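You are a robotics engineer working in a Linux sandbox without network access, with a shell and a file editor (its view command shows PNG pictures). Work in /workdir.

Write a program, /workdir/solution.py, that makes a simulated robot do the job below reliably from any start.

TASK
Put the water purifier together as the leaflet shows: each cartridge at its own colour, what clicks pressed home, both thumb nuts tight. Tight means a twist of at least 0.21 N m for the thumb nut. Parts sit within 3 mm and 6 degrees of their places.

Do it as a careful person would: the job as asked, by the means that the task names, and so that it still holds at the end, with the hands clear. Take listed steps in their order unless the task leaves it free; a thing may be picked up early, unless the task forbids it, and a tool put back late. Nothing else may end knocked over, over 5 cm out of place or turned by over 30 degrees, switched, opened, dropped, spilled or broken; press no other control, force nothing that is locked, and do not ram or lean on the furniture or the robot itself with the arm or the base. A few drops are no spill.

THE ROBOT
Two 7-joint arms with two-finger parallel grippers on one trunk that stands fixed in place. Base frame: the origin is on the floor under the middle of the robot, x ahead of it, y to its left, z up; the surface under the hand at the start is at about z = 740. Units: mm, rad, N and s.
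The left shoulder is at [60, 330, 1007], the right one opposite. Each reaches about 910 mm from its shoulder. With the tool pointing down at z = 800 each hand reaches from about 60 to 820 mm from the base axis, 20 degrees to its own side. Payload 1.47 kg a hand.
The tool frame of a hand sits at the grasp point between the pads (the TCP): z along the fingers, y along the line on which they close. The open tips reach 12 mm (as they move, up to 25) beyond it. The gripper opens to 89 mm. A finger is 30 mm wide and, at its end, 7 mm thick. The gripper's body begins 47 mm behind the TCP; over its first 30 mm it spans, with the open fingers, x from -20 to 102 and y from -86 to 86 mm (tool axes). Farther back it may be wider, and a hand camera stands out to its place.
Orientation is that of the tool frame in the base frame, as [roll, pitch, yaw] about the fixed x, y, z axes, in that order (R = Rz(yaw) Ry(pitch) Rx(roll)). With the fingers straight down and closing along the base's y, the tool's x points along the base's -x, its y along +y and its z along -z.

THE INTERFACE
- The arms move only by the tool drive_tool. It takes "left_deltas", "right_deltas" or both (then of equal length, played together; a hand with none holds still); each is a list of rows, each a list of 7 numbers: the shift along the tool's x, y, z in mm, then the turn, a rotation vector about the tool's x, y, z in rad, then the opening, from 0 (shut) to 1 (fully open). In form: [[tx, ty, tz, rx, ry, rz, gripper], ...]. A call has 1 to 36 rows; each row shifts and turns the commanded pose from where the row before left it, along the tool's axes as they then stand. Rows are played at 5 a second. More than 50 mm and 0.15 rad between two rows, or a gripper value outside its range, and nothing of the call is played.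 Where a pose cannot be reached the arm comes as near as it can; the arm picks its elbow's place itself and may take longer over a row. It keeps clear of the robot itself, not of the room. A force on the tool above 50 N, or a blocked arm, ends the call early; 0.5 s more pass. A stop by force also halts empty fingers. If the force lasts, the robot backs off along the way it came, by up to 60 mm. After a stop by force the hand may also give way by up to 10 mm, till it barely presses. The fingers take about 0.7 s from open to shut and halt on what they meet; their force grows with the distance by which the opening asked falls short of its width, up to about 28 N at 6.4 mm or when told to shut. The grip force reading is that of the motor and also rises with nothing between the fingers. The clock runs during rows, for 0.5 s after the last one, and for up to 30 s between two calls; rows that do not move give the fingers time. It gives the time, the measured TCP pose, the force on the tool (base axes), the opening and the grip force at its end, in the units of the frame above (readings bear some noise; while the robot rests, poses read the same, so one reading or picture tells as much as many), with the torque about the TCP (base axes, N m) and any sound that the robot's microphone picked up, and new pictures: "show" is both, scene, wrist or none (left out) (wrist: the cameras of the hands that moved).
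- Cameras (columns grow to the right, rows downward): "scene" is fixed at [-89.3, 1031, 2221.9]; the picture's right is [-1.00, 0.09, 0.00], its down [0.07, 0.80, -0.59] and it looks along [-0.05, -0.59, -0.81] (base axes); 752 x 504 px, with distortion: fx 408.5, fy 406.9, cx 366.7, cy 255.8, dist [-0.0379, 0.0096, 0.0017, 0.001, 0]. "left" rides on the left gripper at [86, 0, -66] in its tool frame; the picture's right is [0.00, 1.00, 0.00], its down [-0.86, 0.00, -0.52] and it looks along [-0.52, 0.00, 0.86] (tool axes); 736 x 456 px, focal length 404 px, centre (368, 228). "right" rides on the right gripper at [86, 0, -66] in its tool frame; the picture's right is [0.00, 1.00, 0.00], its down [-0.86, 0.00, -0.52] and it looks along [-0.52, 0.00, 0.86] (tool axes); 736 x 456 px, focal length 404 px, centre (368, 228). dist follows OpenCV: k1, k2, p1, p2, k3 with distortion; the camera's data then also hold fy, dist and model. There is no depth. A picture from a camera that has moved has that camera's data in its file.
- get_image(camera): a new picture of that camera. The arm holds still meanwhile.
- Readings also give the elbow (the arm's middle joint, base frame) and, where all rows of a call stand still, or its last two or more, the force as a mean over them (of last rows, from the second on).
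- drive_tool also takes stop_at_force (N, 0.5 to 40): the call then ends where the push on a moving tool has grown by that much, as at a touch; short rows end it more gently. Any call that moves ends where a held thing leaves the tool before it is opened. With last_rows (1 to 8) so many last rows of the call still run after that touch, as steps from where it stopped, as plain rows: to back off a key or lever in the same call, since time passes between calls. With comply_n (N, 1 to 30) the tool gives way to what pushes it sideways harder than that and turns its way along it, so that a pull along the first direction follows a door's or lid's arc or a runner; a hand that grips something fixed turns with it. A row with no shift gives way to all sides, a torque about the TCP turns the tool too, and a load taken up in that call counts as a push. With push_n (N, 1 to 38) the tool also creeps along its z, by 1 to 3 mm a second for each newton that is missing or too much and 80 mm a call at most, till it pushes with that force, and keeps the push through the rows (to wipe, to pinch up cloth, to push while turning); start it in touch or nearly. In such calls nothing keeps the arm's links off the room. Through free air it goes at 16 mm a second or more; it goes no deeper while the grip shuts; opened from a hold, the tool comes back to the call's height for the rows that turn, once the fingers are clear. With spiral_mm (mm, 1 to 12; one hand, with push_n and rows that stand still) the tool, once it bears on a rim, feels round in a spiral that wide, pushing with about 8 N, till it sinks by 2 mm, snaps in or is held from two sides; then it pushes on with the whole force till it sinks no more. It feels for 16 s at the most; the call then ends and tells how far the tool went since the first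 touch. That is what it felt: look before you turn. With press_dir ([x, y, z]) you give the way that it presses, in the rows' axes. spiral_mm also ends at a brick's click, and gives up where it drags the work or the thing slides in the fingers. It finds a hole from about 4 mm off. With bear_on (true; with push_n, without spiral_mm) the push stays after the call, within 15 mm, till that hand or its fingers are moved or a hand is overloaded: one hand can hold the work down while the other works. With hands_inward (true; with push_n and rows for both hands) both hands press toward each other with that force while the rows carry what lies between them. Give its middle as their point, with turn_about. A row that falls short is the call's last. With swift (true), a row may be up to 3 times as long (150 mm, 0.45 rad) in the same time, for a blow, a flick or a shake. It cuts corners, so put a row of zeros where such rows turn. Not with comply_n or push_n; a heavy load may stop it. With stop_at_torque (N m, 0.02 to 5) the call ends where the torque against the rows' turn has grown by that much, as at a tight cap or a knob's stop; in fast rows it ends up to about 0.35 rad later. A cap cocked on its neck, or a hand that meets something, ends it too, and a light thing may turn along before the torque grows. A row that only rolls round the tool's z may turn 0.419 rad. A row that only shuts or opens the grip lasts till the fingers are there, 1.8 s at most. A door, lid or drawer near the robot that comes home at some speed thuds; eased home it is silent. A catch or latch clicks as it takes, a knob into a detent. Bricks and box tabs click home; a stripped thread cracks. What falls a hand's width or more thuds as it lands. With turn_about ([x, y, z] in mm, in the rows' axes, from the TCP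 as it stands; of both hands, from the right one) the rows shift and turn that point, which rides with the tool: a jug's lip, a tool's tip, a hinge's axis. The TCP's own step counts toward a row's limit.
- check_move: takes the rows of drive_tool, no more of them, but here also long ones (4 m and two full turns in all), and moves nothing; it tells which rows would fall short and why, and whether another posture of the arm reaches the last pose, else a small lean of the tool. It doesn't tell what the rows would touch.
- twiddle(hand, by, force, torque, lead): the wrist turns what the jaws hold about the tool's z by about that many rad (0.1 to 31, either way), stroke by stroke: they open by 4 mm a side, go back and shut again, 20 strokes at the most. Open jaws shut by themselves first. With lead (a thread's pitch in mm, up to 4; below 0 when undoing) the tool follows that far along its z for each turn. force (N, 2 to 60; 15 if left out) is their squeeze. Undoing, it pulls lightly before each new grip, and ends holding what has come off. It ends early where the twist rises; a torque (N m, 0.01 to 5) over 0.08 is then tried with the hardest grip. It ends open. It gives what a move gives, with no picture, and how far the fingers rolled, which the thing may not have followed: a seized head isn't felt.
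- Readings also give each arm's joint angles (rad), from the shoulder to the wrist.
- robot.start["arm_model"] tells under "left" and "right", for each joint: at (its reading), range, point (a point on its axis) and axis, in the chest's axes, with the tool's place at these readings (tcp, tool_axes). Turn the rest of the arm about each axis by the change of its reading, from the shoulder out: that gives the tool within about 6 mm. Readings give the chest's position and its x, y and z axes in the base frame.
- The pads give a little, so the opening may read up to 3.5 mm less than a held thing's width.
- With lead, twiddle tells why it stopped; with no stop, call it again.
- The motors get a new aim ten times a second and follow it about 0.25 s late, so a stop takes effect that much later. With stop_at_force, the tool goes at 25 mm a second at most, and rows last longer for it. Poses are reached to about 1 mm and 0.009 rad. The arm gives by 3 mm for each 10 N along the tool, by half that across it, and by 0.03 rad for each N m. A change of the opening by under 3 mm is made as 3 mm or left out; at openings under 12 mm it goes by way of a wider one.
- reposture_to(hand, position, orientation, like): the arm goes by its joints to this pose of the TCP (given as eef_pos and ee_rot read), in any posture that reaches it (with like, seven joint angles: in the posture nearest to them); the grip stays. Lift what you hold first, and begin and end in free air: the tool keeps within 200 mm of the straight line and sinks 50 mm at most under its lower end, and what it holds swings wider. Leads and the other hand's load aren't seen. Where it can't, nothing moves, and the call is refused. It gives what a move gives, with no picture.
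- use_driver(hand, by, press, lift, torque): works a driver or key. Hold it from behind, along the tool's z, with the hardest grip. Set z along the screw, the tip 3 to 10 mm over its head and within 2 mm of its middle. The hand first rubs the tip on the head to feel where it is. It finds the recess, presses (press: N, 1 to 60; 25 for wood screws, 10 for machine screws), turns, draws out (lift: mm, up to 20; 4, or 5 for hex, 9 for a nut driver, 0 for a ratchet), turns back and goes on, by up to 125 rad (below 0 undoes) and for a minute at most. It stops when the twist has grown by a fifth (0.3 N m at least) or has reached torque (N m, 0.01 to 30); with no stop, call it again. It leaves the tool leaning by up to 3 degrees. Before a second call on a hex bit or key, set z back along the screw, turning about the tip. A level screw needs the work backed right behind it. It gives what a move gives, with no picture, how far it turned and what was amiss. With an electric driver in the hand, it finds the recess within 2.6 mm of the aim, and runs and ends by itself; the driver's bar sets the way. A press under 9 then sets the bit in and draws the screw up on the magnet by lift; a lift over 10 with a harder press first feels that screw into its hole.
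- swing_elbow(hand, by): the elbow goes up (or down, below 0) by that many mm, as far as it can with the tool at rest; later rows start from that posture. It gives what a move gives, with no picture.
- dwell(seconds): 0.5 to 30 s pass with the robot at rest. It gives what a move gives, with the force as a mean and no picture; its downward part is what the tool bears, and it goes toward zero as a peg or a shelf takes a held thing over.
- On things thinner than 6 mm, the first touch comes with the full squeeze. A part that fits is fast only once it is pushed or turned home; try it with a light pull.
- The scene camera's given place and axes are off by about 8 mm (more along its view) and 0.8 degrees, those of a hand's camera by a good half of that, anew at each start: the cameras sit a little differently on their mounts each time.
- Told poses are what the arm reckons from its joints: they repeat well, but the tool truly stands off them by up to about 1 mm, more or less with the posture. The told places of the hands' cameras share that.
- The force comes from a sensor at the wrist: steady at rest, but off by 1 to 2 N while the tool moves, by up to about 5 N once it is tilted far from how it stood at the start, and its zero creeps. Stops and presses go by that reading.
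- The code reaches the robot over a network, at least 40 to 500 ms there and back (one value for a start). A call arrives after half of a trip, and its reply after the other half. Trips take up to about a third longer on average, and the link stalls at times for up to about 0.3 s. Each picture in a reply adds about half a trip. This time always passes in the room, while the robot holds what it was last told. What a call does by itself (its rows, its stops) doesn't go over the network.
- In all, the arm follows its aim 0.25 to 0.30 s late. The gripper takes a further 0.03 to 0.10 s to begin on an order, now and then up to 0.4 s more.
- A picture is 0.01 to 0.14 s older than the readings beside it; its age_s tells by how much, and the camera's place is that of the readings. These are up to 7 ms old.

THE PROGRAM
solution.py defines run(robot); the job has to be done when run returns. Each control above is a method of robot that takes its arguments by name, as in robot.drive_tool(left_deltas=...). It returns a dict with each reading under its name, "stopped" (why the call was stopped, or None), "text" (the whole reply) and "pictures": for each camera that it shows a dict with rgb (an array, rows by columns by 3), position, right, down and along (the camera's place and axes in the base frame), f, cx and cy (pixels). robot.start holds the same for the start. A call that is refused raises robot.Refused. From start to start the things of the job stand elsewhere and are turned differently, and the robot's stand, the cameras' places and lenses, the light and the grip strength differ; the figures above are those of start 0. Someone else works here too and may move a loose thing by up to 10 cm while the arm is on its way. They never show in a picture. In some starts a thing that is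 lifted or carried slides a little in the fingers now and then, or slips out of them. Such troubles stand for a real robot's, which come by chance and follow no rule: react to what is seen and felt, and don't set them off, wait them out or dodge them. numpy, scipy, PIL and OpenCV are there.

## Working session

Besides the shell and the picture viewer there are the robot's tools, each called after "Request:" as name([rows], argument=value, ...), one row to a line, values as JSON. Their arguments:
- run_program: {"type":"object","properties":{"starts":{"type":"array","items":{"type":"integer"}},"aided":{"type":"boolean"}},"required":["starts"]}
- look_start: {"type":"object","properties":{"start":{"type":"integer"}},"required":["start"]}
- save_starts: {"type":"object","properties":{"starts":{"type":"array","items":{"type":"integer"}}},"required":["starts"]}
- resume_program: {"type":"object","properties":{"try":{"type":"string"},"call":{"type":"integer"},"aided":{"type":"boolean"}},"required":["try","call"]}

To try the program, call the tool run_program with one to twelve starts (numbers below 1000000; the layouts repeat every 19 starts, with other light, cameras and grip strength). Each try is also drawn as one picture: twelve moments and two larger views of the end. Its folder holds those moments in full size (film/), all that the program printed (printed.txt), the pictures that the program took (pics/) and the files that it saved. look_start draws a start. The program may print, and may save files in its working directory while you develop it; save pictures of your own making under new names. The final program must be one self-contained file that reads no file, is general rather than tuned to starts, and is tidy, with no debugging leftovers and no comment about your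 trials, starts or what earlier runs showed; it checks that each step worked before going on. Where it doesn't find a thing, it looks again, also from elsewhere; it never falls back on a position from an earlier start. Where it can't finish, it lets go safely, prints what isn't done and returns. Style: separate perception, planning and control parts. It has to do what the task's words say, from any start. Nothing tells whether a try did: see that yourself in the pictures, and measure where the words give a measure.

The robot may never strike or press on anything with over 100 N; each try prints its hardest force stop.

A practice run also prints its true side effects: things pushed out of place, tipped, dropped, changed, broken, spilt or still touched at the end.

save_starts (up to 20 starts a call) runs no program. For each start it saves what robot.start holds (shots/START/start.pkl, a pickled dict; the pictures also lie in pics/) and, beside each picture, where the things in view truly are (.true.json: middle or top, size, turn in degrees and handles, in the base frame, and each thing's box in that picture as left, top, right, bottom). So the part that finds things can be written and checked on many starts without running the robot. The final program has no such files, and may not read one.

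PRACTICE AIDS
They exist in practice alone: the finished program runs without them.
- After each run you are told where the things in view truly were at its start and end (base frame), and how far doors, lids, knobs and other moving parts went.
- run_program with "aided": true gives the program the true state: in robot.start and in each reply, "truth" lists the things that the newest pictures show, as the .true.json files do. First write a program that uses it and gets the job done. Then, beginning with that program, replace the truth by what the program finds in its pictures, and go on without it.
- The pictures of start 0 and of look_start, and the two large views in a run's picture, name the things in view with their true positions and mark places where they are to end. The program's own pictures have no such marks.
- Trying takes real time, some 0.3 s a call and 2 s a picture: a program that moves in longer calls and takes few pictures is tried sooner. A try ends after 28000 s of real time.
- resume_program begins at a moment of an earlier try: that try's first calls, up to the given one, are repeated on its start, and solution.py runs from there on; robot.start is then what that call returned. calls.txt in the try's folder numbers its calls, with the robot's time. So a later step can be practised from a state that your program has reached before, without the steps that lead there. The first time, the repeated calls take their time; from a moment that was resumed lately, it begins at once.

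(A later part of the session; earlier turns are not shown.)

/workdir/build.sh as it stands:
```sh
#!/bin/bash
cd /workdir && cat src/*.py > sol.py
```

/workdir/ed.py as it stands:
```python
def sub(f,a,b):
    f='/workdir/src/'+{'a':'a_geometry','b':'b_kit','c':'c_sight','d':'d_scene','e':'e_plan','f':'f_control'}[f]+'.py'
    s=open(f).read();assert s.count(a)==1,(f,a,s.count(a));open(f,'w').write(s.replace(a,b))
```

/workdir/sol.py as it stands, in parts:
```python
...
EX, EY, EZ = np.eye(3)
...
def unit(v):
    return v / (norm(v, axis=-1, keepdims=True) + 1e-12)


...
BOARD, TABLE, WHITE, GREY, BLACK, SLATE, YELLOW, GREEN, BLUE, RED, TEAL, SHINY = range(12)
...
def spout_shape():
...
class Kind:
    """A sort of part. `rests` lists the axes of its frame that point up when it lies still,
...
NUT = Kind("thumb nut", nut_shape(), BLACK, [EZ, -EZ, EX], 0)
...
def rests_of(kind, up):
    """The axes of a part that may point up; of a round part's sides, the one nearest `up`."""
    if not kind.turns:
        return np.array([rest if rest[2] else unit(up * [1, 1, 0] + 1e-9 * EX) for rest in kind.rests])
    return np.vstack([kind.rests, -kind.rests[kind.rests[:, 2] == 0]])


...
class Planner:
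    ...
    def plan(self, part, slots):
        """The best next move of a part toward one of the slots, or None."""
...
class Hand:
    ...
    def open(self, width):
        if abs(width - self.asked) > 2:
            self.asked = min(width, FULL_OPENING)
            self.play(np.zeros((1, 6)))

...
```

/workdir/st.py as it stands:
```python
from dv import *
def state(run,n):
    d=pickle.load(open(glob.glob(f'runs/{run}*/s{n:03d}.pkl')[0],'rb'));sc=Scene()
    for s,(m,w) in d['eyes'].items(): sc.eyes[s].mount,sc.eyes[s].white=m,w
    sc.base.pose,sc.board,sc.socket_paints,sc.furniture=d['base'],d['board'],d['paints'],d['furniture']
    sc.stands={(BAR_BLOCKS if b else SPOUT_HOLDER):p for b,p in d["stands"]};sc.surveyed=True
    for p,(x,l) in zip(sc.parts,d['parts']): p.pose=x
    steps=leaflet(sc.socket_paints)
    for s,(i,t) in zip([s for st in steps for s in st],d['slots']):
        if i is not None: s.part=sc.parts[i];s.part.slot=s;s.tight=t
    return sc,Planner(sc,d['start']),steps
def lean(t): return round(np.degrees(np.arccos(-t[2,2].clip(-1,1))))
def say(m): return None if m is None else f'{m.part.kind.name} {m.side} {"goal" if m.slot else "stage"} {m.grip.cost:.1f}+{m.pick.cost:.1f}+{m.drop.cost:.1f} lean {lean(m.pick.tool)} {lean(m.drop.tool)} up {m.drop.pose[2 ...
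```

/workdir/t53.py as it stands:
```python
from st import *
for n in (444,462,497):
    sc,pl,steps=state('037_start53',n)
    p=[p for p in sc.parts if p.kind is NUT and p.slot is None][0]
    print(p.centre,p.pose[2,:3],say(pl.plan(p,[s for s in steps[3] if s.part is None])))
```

```bash
cd /workdir && export OMP_NUM_THREADS=1; for v in 0.3 0.23 0.15; do sed -i "s/unit([0-9.]* \* EZ - EY)/unit($v * EZ - EY)/" src/e_plan.py; ./build.sh; sed 's/say(pl.plan(p,\[s for s in steps\[3\] if s.part is None\]))/sorted({(round(float(m.drop.pose[2,2]),2),round(float(m.cost),1),lean(m.pick.tool),lean(m.drop.tool),round(m.drop.pose[2,3])) for m in pl.detours(p,pl.picks(p))},key=lambda x:(-x[0],x[1]))[:3]/' t53.py > t54.py; python t54.py; done
```

```text
[647.97 317.64 757.12] [ 0.  0. -1.] [(0.0, 13.2, 58, 32, 762), (0.0, 14.7, 58, 32, 762), (0.0, 26.8, 58, 32, 762)]
[343.11  79.72 748.26] [ 0.  0. -1.] [(0.0, 13.2, 58, 32, 762), (0.0, 13.6, 58, 32, 762), (0.0, 14.7, 58, 32, 762)]
[341.64  80.22 748.29] [ 0. -0. -1.] [(0.0, 13.2, 58, 32, 762), (0.0, 13.6, 58, 32, 762), (0.0, 14.7, 58, 32, 762)]
[647.97 317.64 757.12] [ 0.  0. -1.] [(0.0, 13.2, 58, 32, 762), (0.0, 14.7, 58, 32, 762), (0.0, 26.8, 58, 32, 762)]
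[343.11  79.72 748.26] [ 0.  0. -1.] [(0.0, 13.2, 58, 32, 762), (0.0, 13.6, 58, 32, 762), (0.0, 14.7, 58, 32, 762)]
[341.64  80.22 748.29] [ 0. -0. -1.] [(0.0, 13.2, 58, 32, 762), (0.0, 13.6, 58, 32, 762), (0.0, 14.7, 58, 32, 762)]
[647.97 317.64 757.12] [ 0.  0. -1.] [(0.0, 13.2, 58, 32, 762), (0.0, 14.7, 58, 32, 762), (0.0, 26.8, 58, 32, 762)]
[343.11  79.72 748.26] [ 0.  0. -1.] [(0.0, 13.2, 58, 32, 762), (0.0, 13.6, 58, 32, 762), (0.0, 14.7, 58, 32, 762)]
[341.64  80.22 748.29] [ 0. -0. -1.] [(0.0, 13.2, 58, 32, 762), (0.0, 13.6, 58, 32, 762), (0.0, 14.7, 58, 32, 762)]
```

```bash
cd /workdir && export OMP_NUM_THREADS=1 && python - <<'EOF'
from ed import sub
sub('e','''as nearly upright as can be.
        A nut may be left tipped over its rim, from where it topples upright."""''','''as nearly upright as can be."""''')
sub('e','''        rests = [*rests_of(kind, -EY)] + [unit(0.15 * EZ - EY)] * (kind is NUT)
        for rest in sorted(rests, key=lambda rest: -rest[2]):
''','''        for rest in sorted(rests_of(kind, -EY), key=lambda rest: -rest[2]):
''')
sub('c',"self.index, self.pixels, self.outline = index, pixels[index], outline[index]","self.pixels, self.outline = pixels[index], outline[index]")
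sub('b','''SPOUT = Kind("spout", spout_shape(), SHINY, [(0, -0.055, 1), (0, -0.76, 0.65), (1, -0.03, -0.05), (-1, -0.03, -0.05)], 1)''',
'''SPOUT = Kind("spout", spout_shape(), SHINY,
             [(0, -0.055, 1), (0, -0.76, 0.65), (1, -0.03, -0.05), (-1, -0.03, -0.05)], 1)''')
sub('f','''        moves = [self.planner.plan(part, [s for s in slots if s.kind is part.kind]) for part in parts if part.misses < 3]
''','''        moves = [self.planner.plan(part, [slot for slot in slots if slot.kind is part.kind])
                 for part in parts if part.misses < 3]
''')
EOF
./build.sh; python lint.py; cp sol.py solution.py; cp -r src bak/src_038; python -c "import solution"
```

```text
once: ['run']
attrs never read: set()
2393 lines; >120: []
```

Request:
run_program(starts=[59,60,61,62,63,64,65,66,67,68,69,70])

```text
start 59: the program ran to its end; ended at 998 s after 421 calls; force stops 0; side effects: none; picture: runs/038_start59/film.png
truly, at the start (base frame, mm): clamp bar middle [755.0, -85.0, 764.0], turned -90.0 degrees; drip grid middle [488.0, -404.0, 759.0], turned 120.0 degrees; sediment cartridge middle [682.0, 258.0, 772.0], turned 25.0 degrees; carbon cartridge middle [558.0, 152.0, 772.0], turned 14.0 degrees; membrane cartridge middle [546.0, 268.0, 772.0], turned -70.0 degrees; mineral cartridge middle [636.0, 141.0, 772.0], turned -92.0 degrees; link piece middle [647.0, -426.0, 759.0], turned 102.0 degrees; link piece middle [742.0, -358.0, 759.0], turned -111.0 degrees; thumb nut middle [497.0, 208.0, 756.0], turned -147.0 degrees; thumb nut middle [478.0, 266.0, 752.0], turned -106.0 degrees; spout middle [605.0, -400.0, 801.0], turned -90.0 degrees; flow knob middle [818.0, -357.0, 760.0], turned 25.0 degrees; purifier base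 middle [608.0, -85.0, 823.0], turned -90.0 degrees; brown purifier board middle [655.0, -85.0, 751.0], turned -90.0 degrees; blue shorts middle [620.0, 441.0, 777.0], its own corners (two of the hem, then the upper outer ends) [[609.0, 396.0, 745.0], [739.0, 405.0, 745.0], [738.0, 509.0, 750.0], [589.0, 535.0, 746.0]], the middle of its top edge [695.0, 462.0, 745.0], 18% lying open
truly, at the end (base frame, mm): clamp bar middle [647.0, -85.0, 874.0], turned -90.0 degrees; drip grid middle [567.0, -130.0, 771.0], turned 90.0 degrees; sediment cartridge middle [647.0, 4.0, 812.0], turned -48.0 degrees; carbon cartridge middle [646.0, -55.0, 811.0], turned 137.0 degrees; membrane cartridge middle [646.0, -115.0, 811.0], turned 77.0 degrees; mineral cartridge middle [646.0, -175.0, 812.0], turned 175.0 degrees; link piece middle [646.0, -145.0, 861.0], turned 90.0 degrees; link piece middle [646.0, -25.0, 861.0], turned -90.0 degrees; thumb nut middle [646.0, 55.0, 885.0], turned 62.0 degrees; thumb nut middle [646.0, -225.0, 885.0], turned 30.0 degrees; spout middle [566.0, -173.0, 814.0], turned -90.0 degrees; flow knob middle [566.0, 5.0, 778.0], turned 49.0 degrees
The purifier is put together.

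start 60: the program ran to its end; ended at 1011 s after 415 calls; force stops 0; side effects: none; picture: runs/038_start60/film.png
truly, at the start (base frame, mm): clamp bar middle [755.0, -35.0, 764.0], turned -90.0 degrees; drip grid middle [469.0, -345.0, 757.0], turned 76.0 degrees; sediment cartridge middle [656.0, 343.0, 772.0], turned -115.0 degrees; carbon cartridge middle [642.0, 206.0, 772.0], turned -19.0 degrees; membrane cartridge middle [565.0, 335.0, 772.0], turned -60.0 degrees; mineral cartridge middle [695.0, 200.0, 799.0], turned -90.0 degrees; link piece middle [694.0, -405.0, 759.0], turned -11.0 degrees; link piece middle [721.0, -286.0, 759.0], turned 93.0 degrees; thumb nut middle [469.0, 157.0, 747.0], turned 7.0 degrees; thumb nut middle [344.0, 149.0, 747.0], turned -107.0 degrees; spout middle [605.0, -350.0, 800.0], turned -90.0 degrees; flow knob middle [803.0, -361.0, 760.0], turned -1.0 degrees; purifier base middle [608.0, -35.0, 823.0], turned -90.0 degrees; brown purifier board middle [655.0, -35.0, 751.0], turned -90.0 degrees
truly, at the end (base frame, mm): clamp bar middle [647.0, -34.0, 874.0], turned -90.0 degrees; drip grid middle [567.0, -80.0, 771.0], turned -90.0 degrees; sediment cartridge middle [647.0, 55.0, 811.0], turned 5.0 degrees; carbon cartridge middle [646.0, -5.0, 811.0], turned -107.0 degrees; membrane cartridge middle [646.0, -65.0, 811.0], turned 15.0 degrees; mineral cartridge middle [646.0, -125.0, 811.0], turned -40.0 degrees; link piece middle [646.0, 25.0, 861.0], turned 90.0 degrees; link piece middle [646.0, -95.0, 861.0], turned -90.0 degrees; thumb nut middle [647.0, 105.0, 885.0], turned 102.0 degrees; spout middle [566.0, -123.0, 814.0], turned -90.0 degrees; flow knob middle [567.0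, 55.0, 778.0], turned 29.0 degrees
truly, parts that move: rice bin lever slides from 0 (shut) to 40 (open) mm: -0 at the start, -0 to -0 on the way, -0 at the end
The purifier is put together.

start 61: the program ran to its end; ended at 995 s after 463 calls; force stops 0; side effects: none; picture: runs/038_start61/film.png
truly, at the start (base frame, mm): clamp bar middle [805.0, -35.0, 764.0], turned -90.0 degrees; drip grid middle [554.0, -383.0, 759.0], turned 66.0 degrees; sediment cartridge middle [719.0, 304.0, 772.0], turned -117.0 degrees; carbon cartridge middle [622.0, 205.0, 772.0], turned 23.0 degrees; membrane cartridge middle [655.0, 285.0, 799.0], turned -90.0 degrees; mineral cartridge middle [693.0, 212.0, 772.0], turned 40.0 degrees; link piece middle [747.0, -271.0, 759.0], turned 76.0 degrees; link piece middle [863.0, -352.0, 759.0], turned 147.0 degrees; thumb nut middle [431.0, 126.0, 747.0], turned -135.0 degrees; thumb nut middle [528.0, 241.0, 753.0], turned -47.0 degrees; spout middle [655.0, -350.0, 800.0], turned -90.0 degrees; flow knob middle [776.0, -436.0, 760.0], turned -91.0 degrees; purifier base middle [658.0, -35.0, 823.0], turned -90.0 degrees; brown purifier board middle [705.0, -35.0, 751.0], turned -90.0 degrees
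truly, at the end (base frame, mm): clamp bar middle [696.0, -34.0, 874.0], turned -90.0 degrees; drip grid middle [617.0, -80.0, 771.0], turned -90.0 degrees; sediment cartridge middle [696.0, 55.0, 812.0], turned -144.0 degrees; carbon cartridge middle [696.0, -5.0, 812.0], turned 94.0 degrees; membrane cartridge middle [696.0, -65.0, 811.0], turned 49.0 degrees; mineral cartridge middle [696.0, -125.0, 812.0], turned -23.0 degrees; link piece middle [696.0, -95.0, 861.0], turned 90.0 degrees; link piece middle [696.0, 25.0, 861.0], turned -89.0 degrees; thumb nut middle [695.0, 105.0, 885.0], turned 83.0 degrees; thumb nut middle [696.0, -175.0, 885.0], turned 59.0 degrees; spout middle [616.0, -123.0, 814.0], turned -90.0 degrees; flow knob middle [616.0, 55.0, 778.0], turned 80.0 degrees
truly, parts that move: hall end sliding door slides from 660 (shut) to 0 (open) mm: 0 at the start, 0 to 0 on the way, 0 at the end
Setback: stopped in row 1 (right hand): the held thing left the tool; the commanded pose is now the measured one
The purifier is put together.

start 62: the program ran to its end; ended at 816 s after 399 calls; force stops 0; side effects: none; picture: runs/038_start62/film.png
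truly, at the start (base frame, mm): clamp bar middle [755.0, -85.0, 764.0], turned -90.0 degrees; drip grid middle [501.0, -379.0, 759.0], turned -131.0 degrees; sediment cartridge middle [695.0, 235.0, 799.0], turned -90.0 degrees; carbon cartridge middle [602.0, 134.0, 772.0], turned -14.0 degrees; membrane cartridge middle [587.0, 266.0, 772.0], turned -15.0 degrees; mineral cartridge middle [691.0, 174.0, 772.0], turned 49.0 degrees; link piece middle [736.0, -357.0, 759.0], turned -15.0 degrees; link piece middle [772.0, -421.0, 759.0], turned -177.0 degrees; thumb nut middle [442.0, 191.0, 747.0], turned 25.0 degrees; thumb nut middle [525.0, 301.0, 756.0], turned 75.0 degrees; spout middle [605.0, -400.0, 800.0], turned -90.0 degrees; flow knob middle [649.0, -404.0, 760.0], turned -149.0 degrees; purifier base middle [608.0, -85.0, 823.0], turned -90.0 degrees; brown purifier board middle [655.0, -85.0, 751.0], turned -90.0 degrees; blue shorts middle [620.0, 441.0, 777.0], its own corners (two of the hem, then the upper outer ends) [[609.0, 396.0, 745.0], [739.0, 405.0, 745.0], [738.0, 509.0, 750.0], [589.0, 535.0, 746.0]], the middle of its top edge [695.0, 462.0, 745.0], 18% lying open; washing basket middle [640.0, 448.0, 780.0], turned 0.0 degrees
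truly, at the end (base frame, mm): clamp bar middle [645.0, -84.0, 874.0], turned -90.0 degrees; drip grid middle [565.0, -129.0, 771.0], turned 90.0 degrees; sediment cartridge middle [646.0, 5.0, 811.0], turned 66.0 degrees; carbon cartridge middle [645.0, -55.0, 811.0], turned 65.0 degrees; membrane cartridge middle [645.0, -115.0, 812.0], turned 118.0 degrees; mineral cartridge middle [645.0, -175.0, 812.0], turned -141.0 degrees; link piece middle [646.0, -25.0, 861.0], turned 90.0 degrees; link piece middle [645.0, -145.0, 861.0], turned -90.0 degrees; thumb nut middle [646.0, 55.0, 885.0], turned -118.0 degrees; spout middle [565.0, -173.0, 814.0], turned -90.0 degrees; flow knob middle [566.0, 5.0, 778.0], turned -33.0 degrees
truly, parts that move: rice bin lever slides from 0 (shut) to 40 (open) mm: -0 at the start, -0 to -0 on the way, -0 at the end
The purifier is put together.

start 63: the program ran to its end; ended at 767 s after 369 calls; force stops 0; side effects: none; picture: runs/038_start63/film.png
truly, at the start (base frame, mm): clamp bar middle [755.0, 65.0, 764.0], turned -90.0 degrees; drip grid middle [524.0, -266.0, 759.0], turned 117.0 degrees; sediment cartridge middle [695.0, 385.0, 799.0], turned -90.0 degrees; carbon cartridge middle [605.0, 300.0, 799.0], turned -90.0 degrees; membrane cartridge middle [605.0, 385.0, 799.0], turned -90.0 degrees; mineral cartridge middle [694.0, 273.0, 772.0], turned -27.0 degrees; link piece middle [772.0, -308.0, 759.0], turned 146.0 degrees; link piece middle [712.0, -210.0, 759.0], turned -12.0 degrees; thumb nut middle [434.0, 231.0, 747.0], turned -161.0 degrees; thumb nut middle [539.0, 335.0, 756.0], turned 46.0 degrees; spout middle [605.0, -250.0, 800.0], turned -90.0 degrees; flow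 knob middle [666.0, -316.0, 760.0], turned -95.0 degrees; purifier base middle [609.0, 65.0, 823.0], turned -90.0 degrees; brown purifier board middle [655.0, 65.0, 751.0], turned -90.0 degrees; blue shorts middle [620.0, 591.0, 777.0], its own corners (two of the hem, then the upper outer ends) [[609.0, 546.0, 745.0], [739.0, 555.0, 745.0], [738.0, 659.0, 750.0], [590.0, 685.0, 746.0]], the middle of its top edge [695.0, 612.0, 745.0], 18% lying open; washing basket middle [640.0, 598.0, 780.0], turned 0.0 degrees
truly, at the end (base frame, mm): clamp bar middle [647.0, 65.0, 874.0], turned -90.0 degrees; drip grid middle [565.0, 21.0, 771.0], turned 90.0 degrees; sediment cartridge middle [646.0, 155.0, 812.0], turned -23.0 degrees; carbon cartridge middle [646.0, 95.0, 812.0], turned 67.0 degrees; membrane cartridge middle [646.0, 35.0, 811.0], turned -42.0 degrees; mineral cartridge middle [646.0, -25.0, 811.0], turned 14.0 degrees; link piece middle [646.0, 125.0, 861.0], turned -90.0 degrees; link piece middle [646.0, 5.0, 861.0], turned 90.0 degrees; thumb nut middle [645.0, -75.0, 885.0], turned 9.0 degrees; thumb nut middle [646.0, 205.0, 885.0], turned 72.0 degrees; spout middle [565.0, -22.0, 814.0], turned -90.0 degrees; flow knob middle [566.0, 155.0, 778.0], turned -18.0 degrees
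truly, parts that move: hall end sliding door slides from 660 (shut) to 0 (open) mm: 0 at the start, 0 to 0 on the way, 0 at the end
The purifier is put together.

start 64: the program ran to its end; ended at 853 s after 414 calls; force stops 0; side effects: none; picture: runs/038_start64/film.png
truly, at the start (base frame, mm): clamp bar middle [755.0, -85.0, 764.0], turned -90.0 degrees; drip grid middle [493.0, -328.0, 759.0], turned -141.0 degrees; sediment cartridge middle [695.0, 235.0, 799.0], turned -90.0 degrees; carbon cartridge middle [553.0, 172.0, 772.0], turned -49.0 degrees; membrane cartridge middle [603.0, 306.0, 772.0], turned 85.0 degrees; mineral cartridge middle [631.0, 232.0, 772.0], turned 34.0 degrees; link piece middle [730.0, -325.0, 759.0], turned -90.0 degrees; link piece middle [778.0, -419.0, 759.0], turned -26.0 degrees; thumb nut middle [389.0, 163.0, 747.0], turned -137.0 degrees; thumb nut middle [363.0, 272.0, 747.0], turned -106.0 degrees; spout middle [605.0, -400.0, 800.0], turned -90.0 degrees; flow knob middle [706.0, -485.0, 760.0], turned -11.0 degrees; purifier base middle [608.0, -85.0, 823.0], turned -90.0 degrees; brown purifier board middle [655.0, -85.0, 751.0], turned -90.0 degrees
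truly, at the end (base frame, mm): clamp bar middle [645.0, -86.0, 874.0], turned -90.0 degrees; drip grid middle [565.0, -130.0, 771.0], turned -90.0 degrees; sediment cartridge middle [645.0, 5.0, 811.0], turned 146.0 degrees; carbon cartridge middle [645.0, -55.0, 811.0], turned -120.0 degrees; membrane cartridge middle [645.0, -115.0, 811.0], turned -71.0 degrees; mineral cartridge middle [645.0, -175.0, 811.0], turned 36.0 degrees; link piece middle [645.0, -25.0, 861.0], turned 90.0 degrees; link piece middle [645.0, -145.0, 861.0], turned 90.0 degrees; thumb nut middle [645.0, 55.0, 885.0], turned -119.0 degrees; thumb nut middle [644.0, -225.0, 885.0], turned 82.0 degrees; spout middle [565.0, -173.0, 814.0], turned -90.0 degrees; flow knob middle [565.0, 5.0, 778.0], turned 133.0 degrees
truly, parts that move: rice bin lever slides from 0 (shut) to 40 (open) mm: -0 at the start, -0 to -0 on the way, -0 at the end; hall end sliding door slides from 660 (shut) to 0 (open) mm: 0 at the start, 0 to 0 on the way, 0 at the end
The purifier is put together.

start 65: the program ran to its end; ended at 1016 s after 467 calls; force stops 0; side effects: none; picture: runs/038_start65/film.png
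truly, at the start (base frame, mm): clamp bar middle [805.0, 15.0, 764.0], turned -90.0 degrees; drip grid middle [549.0, -269.0, 759.0], turned -139.0 degrees; sediment cartridge middle [742.0, 375.0, 772.0], turned 89.0 degrees; carbon cartridge middle [685.0, 263.0, 772.0], turned -1.0 degrees; membrane cartridge middle [569.0, 339.0, 772.0], turned 14.0 degrees; mineral cartridge middle [745.0, 250.0, 799.0], turned -90.0 degrees; link piece middle [738.0, -405.0, 757.0], turned -157.0 degrees; link piece middle [723.0, -282.0, 759.0], turned -180.0 degrees; thumb nut middle [388.0, 171.0, 747.0], turned 18.0 degrees; thumb nut middle [528.0, 404.0, 753.0], turned -121.0 degrees; spout middle [655.0, -300.0, 801.0], turned -90.0 degrees; flow knob middle [828.0, -248.0, 760.0], turned -25.0 degrees; purifier base middle [659.0, 15.0, 823.0], turned -90.0 degrees
truly, at the end (base frame, mm): clamp bar middle [696.0, 15.0, 874.0], turned -90.0 degrees; drip grid middle [617.0, -29.0, 771.0], turned -90.0 degrees; sediment cartridge middle [696.0, 105.0, 812.0], turned 14.0 degrees; carbon cartridge middle [696.0, 45.0, 812.0], turned 168.0 degrees; membrane cartridge middle [696.0, -15.0, 811.0], turned -133.0 degrees; mineral cartridge middle [697.0, -75.0, 812.0], turned -73.0 degrees; link piece middle [696.0, -45.0, 861.0], turned -89.0 degrees; link piece middle [696.0, 75.0, 861.0], turned 90.0 degrees; thumb nut middle [696.0, 155.0, 885.0], turned 146.0 degrees; thumb nut middle [696.0, -125.0, 885.0], turned -34.0 degrees; spout middle [616.0, -73.0, 814.0], turned -90.0 degrees; flow knob middle [616.0, 105.0, 778.0], turned 31.0 degrees
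truly, parts that move: rice bin lever slides from 0 (shut) to 40 (open) mm: -0 at the start, -0 to -0 on the way, -0 at the end; hall end sliding door slides from 660 (shut) to 0 (open) mm: 0 at the start, 0 to 0 on the way, 0 at the end
Setback: stopped (right hand): the held thing left the tool; the commanded pose is now the measured one
Setback: stopped (left hand): the held thing left the tool; the commanded pose is now the measured one
Setback: stopped in row 1 (right hand): the held thing left the tool; the commanded pose is now the measured one
The purifier is put together.

start 66: the program ran to its end; ended at 761 s after 375 calls; force stops 0; side effects: none; picture: runs/038_start66/film.png
truly, at the start (base frame, mm): clamp bar middle [755.0, 15.0, 764.0], turned -90.0 degrees; drip grid middle [493.0, -313.0, 759.0], turned 20.0 degrees; sediment cartridge middle [695.0, 335.0, 799.0], turned -90.0 degrees; carbon cartridge middle [605.0, 250.0, 799.0], turned -90.0 degrees; membrane cartridge middle [593.0, 366.0, 772.0], turned -5.0 degrees; mineral cartridge middle [695.0, 250.0, 799.0], turned -90.0 degrees; link piece middle [766.0, -226.0, 759.0], turned -179.0 degrees; link piece middle [760.0, -401.0, 757.0], turned -17.0 degrees; thumb nut middle [548.0, 220.0, 756.0], turned -162.0 degrees; thumb nut middle [401.0, 355.0, 747.0], turned 27.0 degrees; spout middle [605.0, -300.0, 800.0], turned -90.0 degrees; flow knob middle [760.0, -318.0, 760.0], turned -127.0 degrees; purifier base middle [609.0, 15.0, 823.0], turned -90.0 degrees; brown purifier board middle [655.0, 15.0, 751.0], turned -90.0 degrees
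truly, at the end (base frame, mm): clamp bar middle [646.0, 14.0, 874.0], turned -90.0 degrees; drip grid middle [565.0, -30.0, 771.0], turned 90.0 degrees; sediment cartridge middle [646.0, 105.0, 811.0], turned 132.0 degrees; carbon cartridge middle [646.0, 45.0, 811.0], turned 48.0 degrees; membrane cartridge middle [646.0, -15.0, 811.0], turned -5.0 degrees; mineral cartridge middle [646.0, -75.0, 812.0], turned -36.0 degrees; link piece middle [646.0, -45.0, 861.0], turned -90.0 degrees; link piece middle [646.0, 75.0, 861.0], turned 90.0 degrees; thumb nut middle [646.0, -125.0, 885.0], turned -104.0 degrees; thumb nut middle [646.0, 155.0, 885.0], turned 30.0 degrees; spout middle [566.0, -73.0, 814.0], turned -90.0 degrees; flow knob middle [566.0, 105.0, 778.0], turned -126.0 degrees
truly, parts that move: rice bin lever slides from 0 (shut) to 40 (open) mm: -0 at the start, -0 to -0 on the way, -0 at the end; hall end sliding door slides from 660 (shut) to 0 (open) mm: 0 at the start, 0 to 0 on the way, 0 at the end
The purifier is put together.

start 67: the program ran to its end; ended at 832 s after 390 calls; force stops 0; side effects: none; picture: runs/038_start67/film.png
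truly, at the start (base frame, mm): clamp bar middle [755.0, 15.0, 764.0], turned -90.0 degrees; drip grid middle [502.0, -246.0, 759.0], turned 153.0 degrees; sediment cartridge middle [695.0, 335.0, 799.0], turned -90.0 degrees; carbon cartridge middle [612.0, 296.0, 772.0], turned -109.0 degrees; membrane cartridge middle [618.0, 390.0, 772.0], turned -149.0 degrees; mineral cartridge middle [648.0, 215.0, 772.0], turned -130.0 degrees; link piece middle [777.0, -236.0, 759.0], turned -19.0 degrees; link piece middle [670.0, -225.0, 759.0], turned -90.0 degrees; thumb nut middle [388.0, 232.0, 747.0], turned -66.0 degrees; thumb nut middle [441.0, 366.0, 747.0], turned 3.0 degrees; spout middle [605.0, -300.0, 801.0], turned -90.0 degrees; flow knob middle [722.0, -364.0, 760.0], turned 52.0 degrees; purifier base middle [609.0, 15.0, 823.0], turned -90.0 degrees; blue shorts middle [620.0, 541.0, 777.0], its own corners (two of the hem, then the upper outer ends) [[609.0, 496.0, 745.0], [739.0, 505.0, 745.0], [738.0, 609.0, 750.0], [590.0, 635.0, 746.0]], the middle of its top edge [695.0, 562.0, 745.0], 18% lying open; washing basket middle [640.0, 548.0, 780.0], turned 0.0 degrees; brown purifier board middle [655.0, 15.0, 751.0], turned -90.0 degrees
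truly, at the end (base frame, mm): clamp bar middle [646.0, 15.0, 874.0], turned -90.0 degrees; drip grid middle [567.0, -30.0, 771.0], turned -90.0 degrees; sediment cartridge middle [646.0, 105.0, 812.0], turned 102.0 degrees; carbon cartridge middle [646.0, 45.0, 812.0], turned -164.0 degrees; membrane cartridge middle [646.0, -15.0, 812.0], turned -50.0 degrees; mineral cartridge middle [646.0, -75.0, 812.0], turned 90.0 degrees; link piece middle [646.0, 75.0, 861.0], turned 90.0 degrees; link piece middle [646.0, -45.0, 861.0], turned 90.0 degrees; thumb nut middle [646.0, -125.0, 885.0], turned 97.0 degrees; thumb nut middle [646.0, 155.0, 885.0], turned 70.0 degrees; spout middle [566.0, -73.0, 814.0], turned -90.0 degrees; flow knob middle [566.0, 105.0, 778.0], turned 149.0 degrees
truly, parts that move: rice bin lever slides from 0 (shut) to 40 (open) mm: -0 at the start, -0 to -0 on the way, -0 at the end; hall end sliding door slides from 660 (shut) to 0 (open) mm: 0 at the start, 0 to 0 on the way, 0 at the end
The purifier is put together.

start 68: the program ran to its end; ended at 852 s after 402 calls; force stops 0; side effects: none; picture: runs/038_start68/film.png
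truly, at the start (base frame, mm): clamp bar middle [755.0, -35.0, 764.0], turned -90.0 degrees; drip grid middle [507.0, -383.0, 759.0], turned -37.0 degrees; sediment cartridge middle [695.0, 285.0, 799.0], turned -90.0 degrees; carbon cartridge middle [628.0, 193.0, 772.0], turned 163.0 degrees; membrane cartridge middle [547.0, 284.0, 772.0], turned 86.0 degrees; mineral cartridge middle [695.0, 200.0, 799.0], turned -90.0 degrees; link piece middle [658.0, -307.0, 759.0], turned -66.0 degrees; link piece middle [765.0, -438.0, 759.0], turned 84.0 degrees; thumb nut middle [400.0, 168.0, 747.0], turned 58.0 degrees; thumb nut middle [419.0, 258.0, 747.0], turned 97.0 degrees; spout middle [605.0, -350.0, 800.0], turned -90.0 degrees; flow knob middle [660.0, -404.0, 760.0], turned -35.0 degrees; purifier base middle [609.0, -35.0, 823.0], turned -90.0 degrees; brown purifier board middle [655.0, -35.0, 751.0], turned -90.0 degrees
truly, at the end (base frame, mm): clamp bar middle [647.0, -35.0, 874.0], turned -90.0 degrees; drip grid middle [567.0, -80.0, 771.0], turned -90.0 degrees; sediment cartridge middle [646.0, 55.0, 811.0], turned -63.0 degrees; carbon cartridge middle [646.0, -5.0, 812.0], turned -145.0 degrees; membrane cartridge middle [646.0, -65.0, 812.0], turned 131.0 degrees; mineral cartridge middle [646.0, -125.0, 812.0], turned -35.0 degrees; link piece middle [646.0, 25.0, 861.0], turned -90.0 degrees; link piece middle [646.0, -95.0, 861.0], turned -90.0 degrees; thumb nut middle [646.0, -175.0, 885.0], turned 73.0 degrees; thumb nut middle [646.0, 105.0, 885.0], turned -74.0 degrees; spout middle [566.0, -123.0, 814.0], turned -90.0 degrees; flow knob middle [566.0, 55.0, 778.0], turned 133.0 degrees
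Setback: stopped (left hand): the held thing left the tool; the commanded pose is now the measured one
Setback: stopped (right hand): the held thing left the tool; the commanded pose is now the measured one
The purifier is put together.

start 69: the program ran to its end; ended at 902 s after 372 calls; force stops 0; side effects: none; picture: runs/038_start69/film.png
truly, at the start (base frame, mm): clamp bar middle [755.0, 15.0, 764.0], turned -90.0 degrees; drip grid middle [494.0, -275.0, 759.0], turned 135.0 degrees; sediment cartridge middle [695.0, 335.0, 799.0], turned -90.0 degrees; carbon cartridge middle [582.0, 222.0, 772.0], turned 57.0 degrees; membrane cartridge middle [619.0, 347.0, 772.0], turned 94.0 degrees; mineral cartridge middle [685.0, 224.0, 772.0], turned -19.0 degrees; link piece middle [679.0, -363.0, 759.0], turned -132.0 degrees; link piece middle [727.0, -222.0, 759.0], turned 34.0 degrees; thumb nut middle [442.0, 207.0, 747.0], turned 51.0 degrees; thumb nut middle [488.0, 319.0, 756.0], turned -168.0 degrees; spout middle [605.0, -300.0, 800.0], turned -90.0 degrees; flow knob middle [789.0, -336.0, 760.0], turned 135.0 degrees; purifier base middle [609.0, 15.0, 823.0], turned -90.0 degrees; brown purifier board middle [655.0, 15.0, 751.0], turned -90.0 degrees
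truly, at the end (base frame, mm): clamp bar middle [646.0, 14.0, 874.0], turned -90.0 degrees; drip grid middle [566.0, -30.0, 771.0], turned -90.0 degrees; sediment cartridge middle [646.0, 105.0, 811.0], turned 96.0 degrees; carbon cartridge middle [646.0, 45.0, 812.0], turned -113.0 degrees; membrane cartridge middle [646.0, -15.0, 812.0], turned -50.0 degrees; mineral cartridge middle [645.0, -75.0, 811.0], turned 163.0 degrees; link piece middle [646.0, -45.0, 861.0], turned 90.0 degrees; link piece middle [646.0, 75.0, 861.0], turned 90.0 degrees; thumb nut middle [646.0, 155.0, 885.0], turned -108.0 degrees; spout middle [565.0, -72.0, 814.0], turned -90.0 degrees; flow knob middle [566.0, 105.0, 778.0], turned 165.0 degrees
truly, parts that move: hall end sliding door slides from 660 (shut) to 0 (open) mm: 0 at the start, 0 to 0 on the way, 0 at the end
The purifier is put together.

start 70: the program ran to its end; ended at 826 s after 390 calls; force stops 0; side effects: none; picture: runs/038_start70/film.png
truly, at the start (base frame, mm): clamp bar middle [755.0, 115.0, 764.0], turned -90.0 degrees; drip grid middle [415.0, -66.0, 750.0], turned -77.0 degrees; sediment cartridge middle [697.0, 489.0, 772.0], turned -82.0 degrees; carbon cartridge middle [595.0, 377.0, 772.0], turned 54.0 degrees; membrane cartridge middle [606.0, 483.0, 772.0], turned 41.0 degrees; mineral cartridge middle [676.0, 339.0, 772.0], turned 129.0 degrees; link piece middle [752.0, -158.0, 759.0], turned -146.0 degrees; link piece middle [670.0, -125.0, 759.0], turned -90.0 degrees; thumb nut middle [530.0, 350.0, 756.0], turned -90.0 degrees; thumb nut middle [525.0, 441.0, 756.0], turned 24.0 degrees; spout middle [605.0, -200.0, 801.0], turned -90.0 degrees; flow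 knob middle [728.0, -279.0, 760.0], turned 74.0 degrees; purifier base middle [609.0, 115.0, 823.0], turned -90.0 degrees; brown purifier board middle [655.0, 115.0, 751.0], turned -90.0 degrees
truly, at the end (base frame, mm): clamp bar middle [645.0, 115.0, 874.0], turned 90.0 degrees; drip grid middle [566.0, 70.0, 771.0], turned 90.0 degrees; sediment cartridge middle [646.0, 205.0, 812.0], turned -160.0 degrees; carbon cartridge middle [646.0, 144.0, 812.0], turned -83.0 degrees; membrane cartridge middle [646.0, 85.0, 811.0], turned -167.0 degrees; mineral cartridge middle [646.0, 25.0, 811.0], turned 159.0 degrees; link piece middle [646.0, 175.0, 861.0], turned -90.0 degrees; link piece middle [646.0, 55.0, 861.0], turned 90.0 degrees; thumb nut middle [645.0, -25.0, 885.0], turned -125.0 degrees; thumb nut middle [646.0, 255.0, 885.0], turned 140.0 degrees; spout middle [566.0, 27.0, 814.0], turned -90.0 degrees; flow knob middle [566.0, 205.0, 778.0], turned 174.0 degrees
truly, parts that move: rice bin lever slides from 0 (shut) to 40 (open) mm: -0 at the start, -0 to -0 on the way, -0 at the end; hall end sliding door slides from 660 (shut) to 0 (open) mm: 0 at the start, 0 to 0 on the way, 0 at the end
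The purifier is put together.
```

View /workdir/runs/038_start60/film.png

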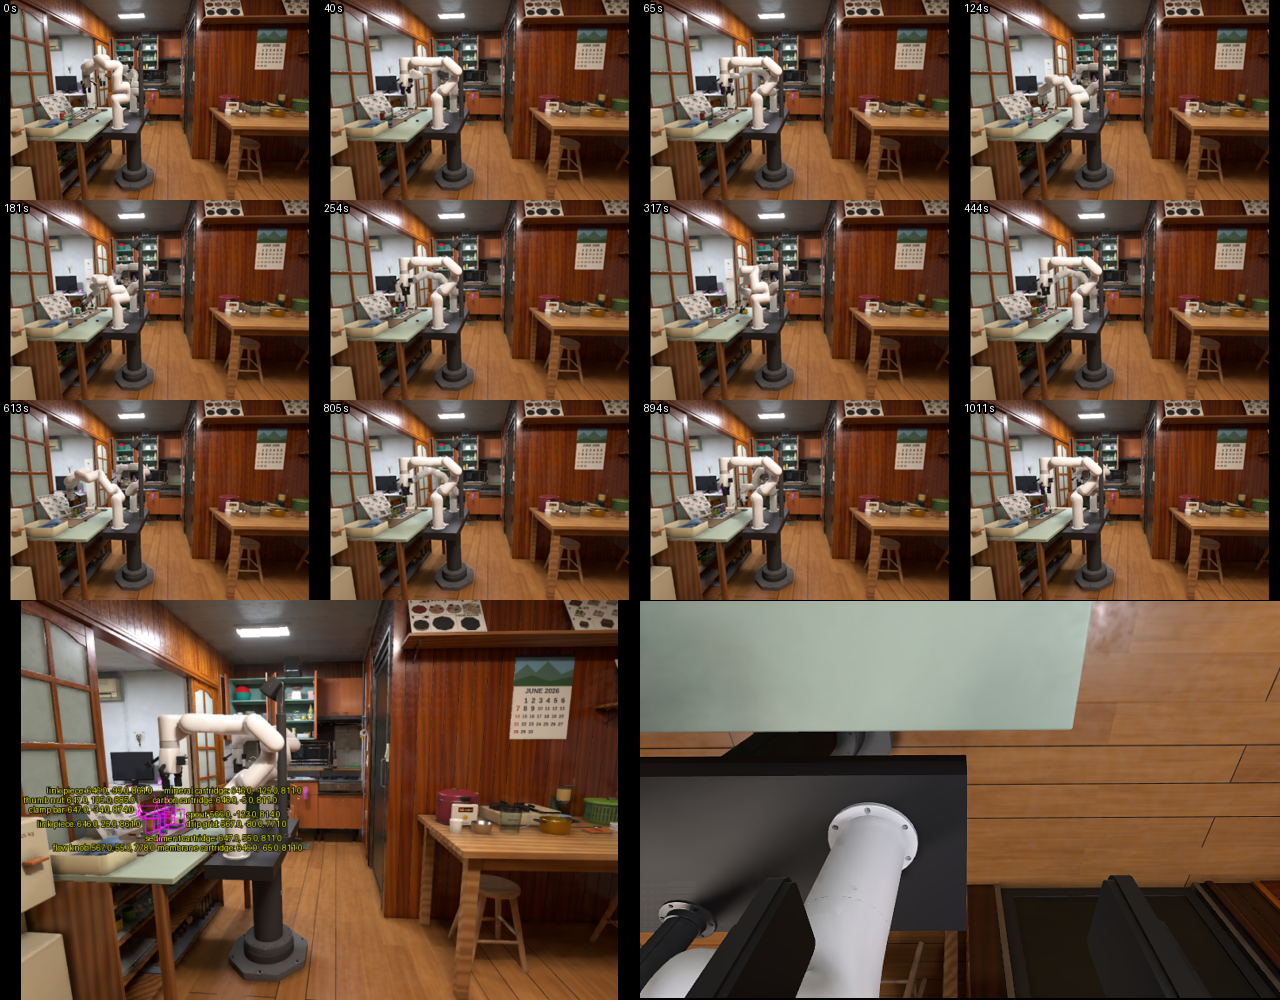

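```bash
cd /workdir; ls runs/038_start60 runs/038_start60/film; ls runs/038_start60/pics | tail -6; tail -5 runs/038_start60/calls.txt | cut -c1-250; grep -n "stop_at_torque" runs/038_start60/calls.txt | head -3 | cut -c1-300
```

```text
runs/038_start60:
calls.txt
film
film.png
pics
printed.txt
solution.py

runs/038_start60/film:
00_0s.png
01_40s.png
02_65s.png
03_124s.png
04_181s.png
05_254s.png
06_317s.png
07_444s.png
08_613s.png
09_805s.png
10_894s.png
11_1011s.png
456_right.json
456_right.png
462_left.json
462_left.png
466_right.json
466_right.png
411 1002.0 s reposture_to
412 1004.9 s reposture_to
413 1006.0 s drive_tool
414 1008.1 s drive_tool
415 1010.9 s reposture_to
```

```bash
cd /workdir; for s in 60 62 69; do echo start$s; ls runs/038_start$s/pics/*.png | tail -6; tail -25 runs/038_start$s/printed.txt; done; cmp sol.py solution.py && echo same
```

```text
start60
runs/038_start60/pics/443_right.png
runs/038_start60/pics/447_right.png
runs/038_start60/pics/449_right.png
runs/038_start60/pics/456_right.png
runs/038_start60/pics/462_left.png
runs/038_start60/pics/466_right.png
The purifier is put together.
start62
runs/038_start62/pics/419_right.png
runs/038_start62/pics/425_right.png
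runs/038_start62/pics/429_right.png
runs/038_start62/pics/435_right.png
runs/038_start62/pics/440_left.png
runs/038_start62/pics/444_right.png
The purifier is put together.
start69
runs/038_start69/pics/394_right.png
runs/038_start69/pics/399_right.png
runs/038_start69/pics/403_right.png
runs/038_start69/pics/410_right.png
runs/038_start69/pics/415_left.png
runs/038_start69/pics/419_right.png
The purifier is put together.
same
```

```bash
cd /workdir; python -c "
from PIL import Image
fs=[['runs/038_start60/pics/462_left.png','runs/038_start60/pics/466_right.png'],['runs/038_start62/pics/440_left.png','runs/038_start62/pics/444_right.png'],['runs/038_start69/pics/415_left.png','runs/038_start69/pics/419_right.png']]
W,H=736,456
im=Image.new('RGB',(2*W,3*H))
for i,r in enumerate(fs):
    for j,f in enumerate(r):
        im.paste(Image.open(f).convert('RGB'),(j*W,i*H))
im.save('/tmp/final_check.png')
"; ls runs/038_start60
```

```text
calls.txt
film
film.png
pics
printed.txt
solution.py
```

View /tmp/final_check.png

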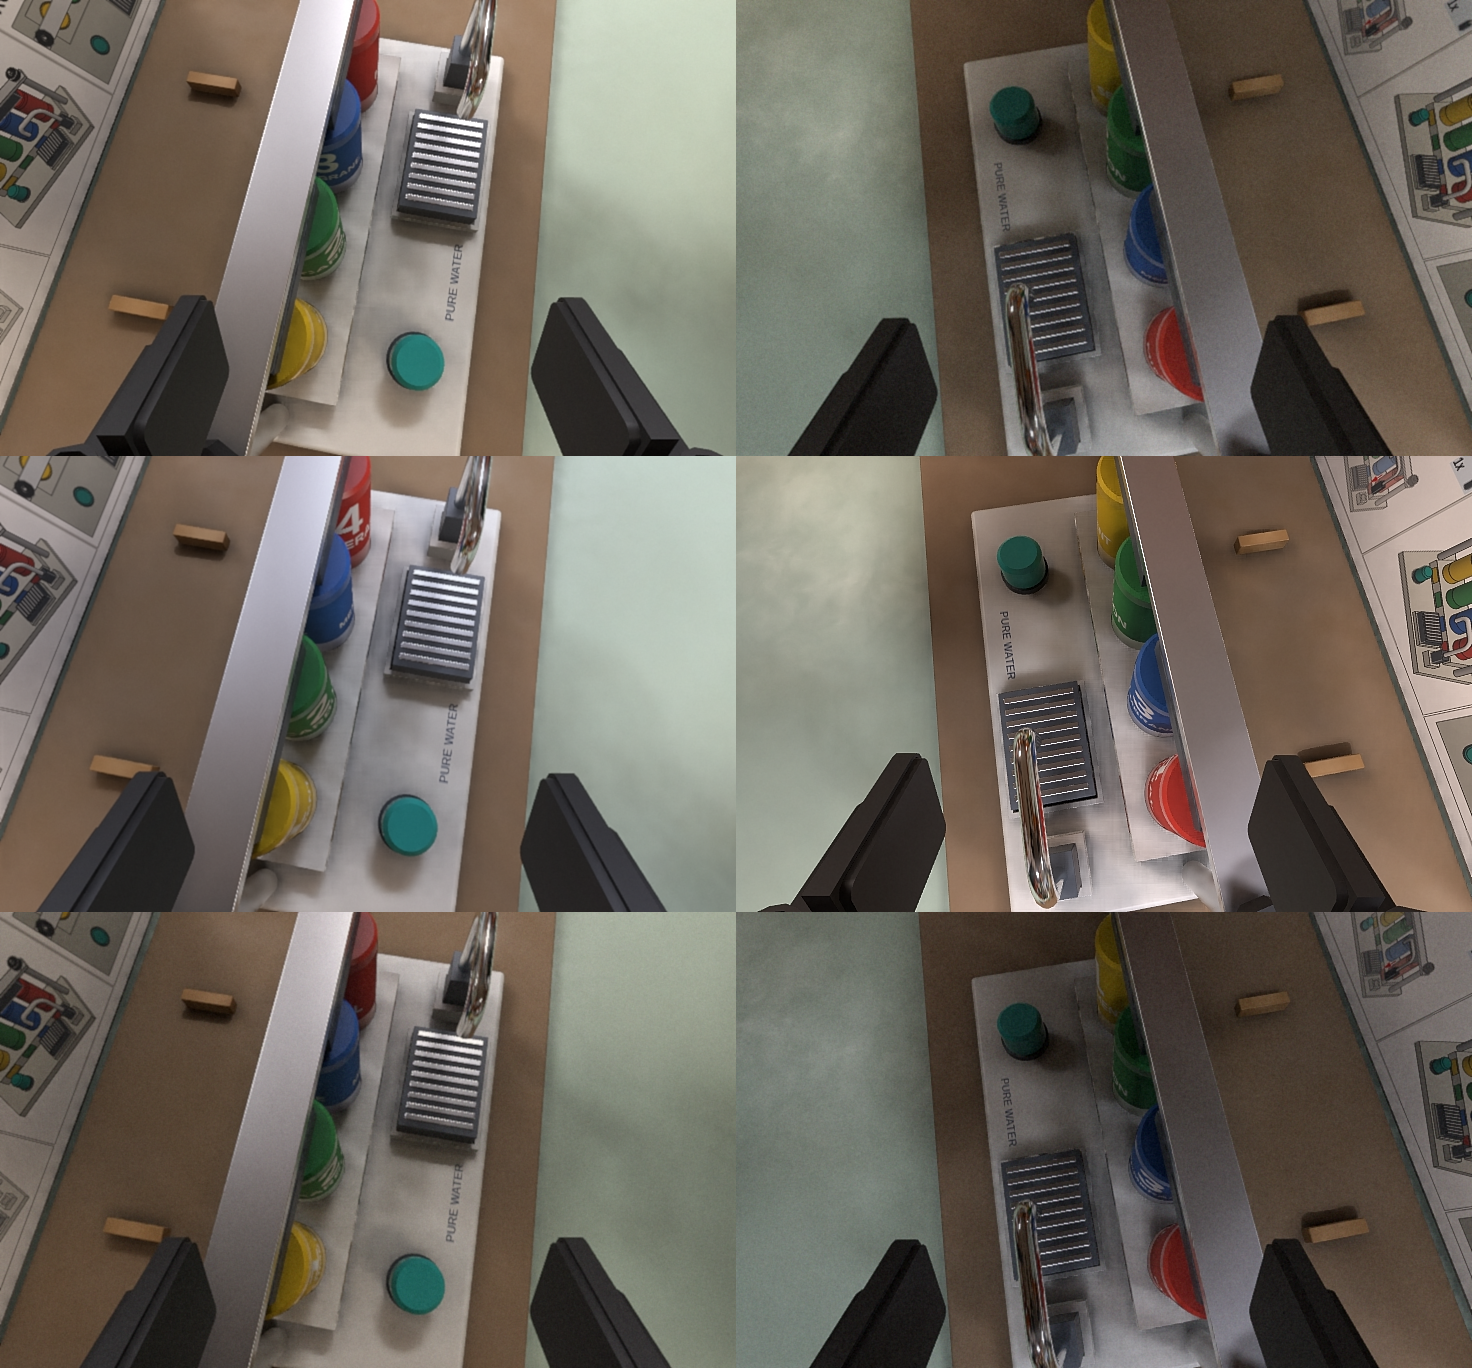

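```bash
cd /workdir; for s in 60 62 69; do echo start$s; grep -n -i twiddle runs/038_start$s/calls.txt | cut -c1-200; ls runs/038_start$s/pics/*.png | xargs -n1 basename | tail -32 | tr '\n' ' '; echo; done; ls runs/038_start60/film
```

```text
start60
244_right.png 249_right.png 254_right.png 262_right.png 266_left.png 270_left.png 274_left.png 280_left.png 284_left.png 325_left.png 331_right.png 335_right.png 340_right.png 346_right.png 350_right.png 393_right.png 397_right.png 400_right.png 404_right.png 408_right.png 414_right.png 419_right.png 423_right.png 427_right.png 433_right.png 438_right.png 443_right.png 447_right.png 449_right.png 456_right.png 462_left.png 466_right.png 
start62
222_right.png 229_right.png 234_left.png 238_left.png 242_left.png 249_left.png 252_left.png 292_left.png 297_left.png 301_left.png 305_left.png 310_left.png 314_right.png 318_right.png 322_right.png 328_right.png 332_right.png 374_right.png 379_right.png 384_right.png 388_right.png 394_right.png 399_right.png 404_right.png 408_right.png 414_right.png 419_right.png 425_right.png 429_right.png 435_right.png 440_left.png 444_right.png 
start69
202_left.png 206_left.png 211_left.png 213_left.png 215_left.png 221_left.png 227_left.png 231_left.png 235_left.png 242_left.png 245_left.png 286_left.png 290_left.png 294_left.png 299_left.png 305_left.png 311_right.png 351_right.png 355_right.png 359_right.png 363_right.png 370_right.png 374_right.png 378_right.png 382_right.png 389_right.png 394_right.png 399_right.png 403_right.png 410_right.png 415_left.png 419_right.png 
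00_0s.png
01_40s.png
02_65s.png
03_124s.png
04_181s.png
05_254s.png
06_317s.png
07_444s.png
08_613s.png
09_805s.png
10_894s.png
11_1011s.png
```

```bash
cd /workdir; python -c "
from PIL import Image
fs=[['runs/038_start60/pics/325_left.png','runs/038_start60/pics/393_right.png'],['runs/038_start62/pics/292_left.png','runs/038_start62/pics/374_right.png'],['runs/038_start69/pics/286_left.png','runs/038_start69/pics/351_right.png']]
W,H=736,456
im=Image.new('RGB',(2*W,3*H))
for i,r in enumerate(fs):
    for j,f in enumerate(r):
        im.paste(Image.open(f).convert('RGB'),(j*W,i*H))
im.save('/tmp/final_check2.png')
"; sed -n 280,330p runs/038_start60/calls.txt | cut -c1-160; grep -n "def .*nut\|def review\|def _review\|def tighten\|def _tighten" solution.py
```

```text
280 693.3 s drive_tool
281 696.1 s reposture_to
282 699.5 s reposture_to
283 703.7 s drive_tool
284 705.1 s drive_tool
285 706.3 s drive_tool
286 710.4 s drive_tool
287 712.0 s drive_tool
288 713.9 s drive_tool
289 715.1 s drive_tool
290 716.9 s drive_tool
291 719.1 s reposture_to
292 722.1 s drive_tool
293 723.2 s drive_tool
294 725.0 s drive_tool
295 727.6 s drive_tool
296 729.1 s drive_tool
297 730.5 s drive_tool
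298 732.2 s drive_tool
299 733.4 s drive_tool
300 735.4 s drive_tool
301 738.3 s reposture_to
302 740.2 s drive_tool
303 741.4 s drive_tool
304 742.8 s drive_tool
305 744.8 s drive_tool
306 747.1 s drive_tool
307 748.7 s drive_tool
308 752.5 s drive_tool
309 754.3 s drive_tool
310 757.9 s drive_tool
311 759.2 s drive_tool
312 762.8 s drive_tool
313 764.1 s drive_tool
314 767.7 s drive_tool
315 769.5 s drive_tool
316 773.5 s drive_tool
317 774.8 s drive_tool
318 778.4 s drive_tool
319 780.1 s drive_tool
320 783.7 s drive_tool
321 785.0 s drive_tool
322 788.6 s drive_tool
323 790.2 s drive_tool
324 794.5 s drive_tool
325 795.9 s drive_tool
326 799.4 s drive_tool
327 801.3 s drive_tool
328 805.3 s drive_tool
329 806.6 s drive_tool
330 810.3 s drive_tool
284:def nut_shape():
2215:    def tighten(self, slot):
2344:    def review(self):
```

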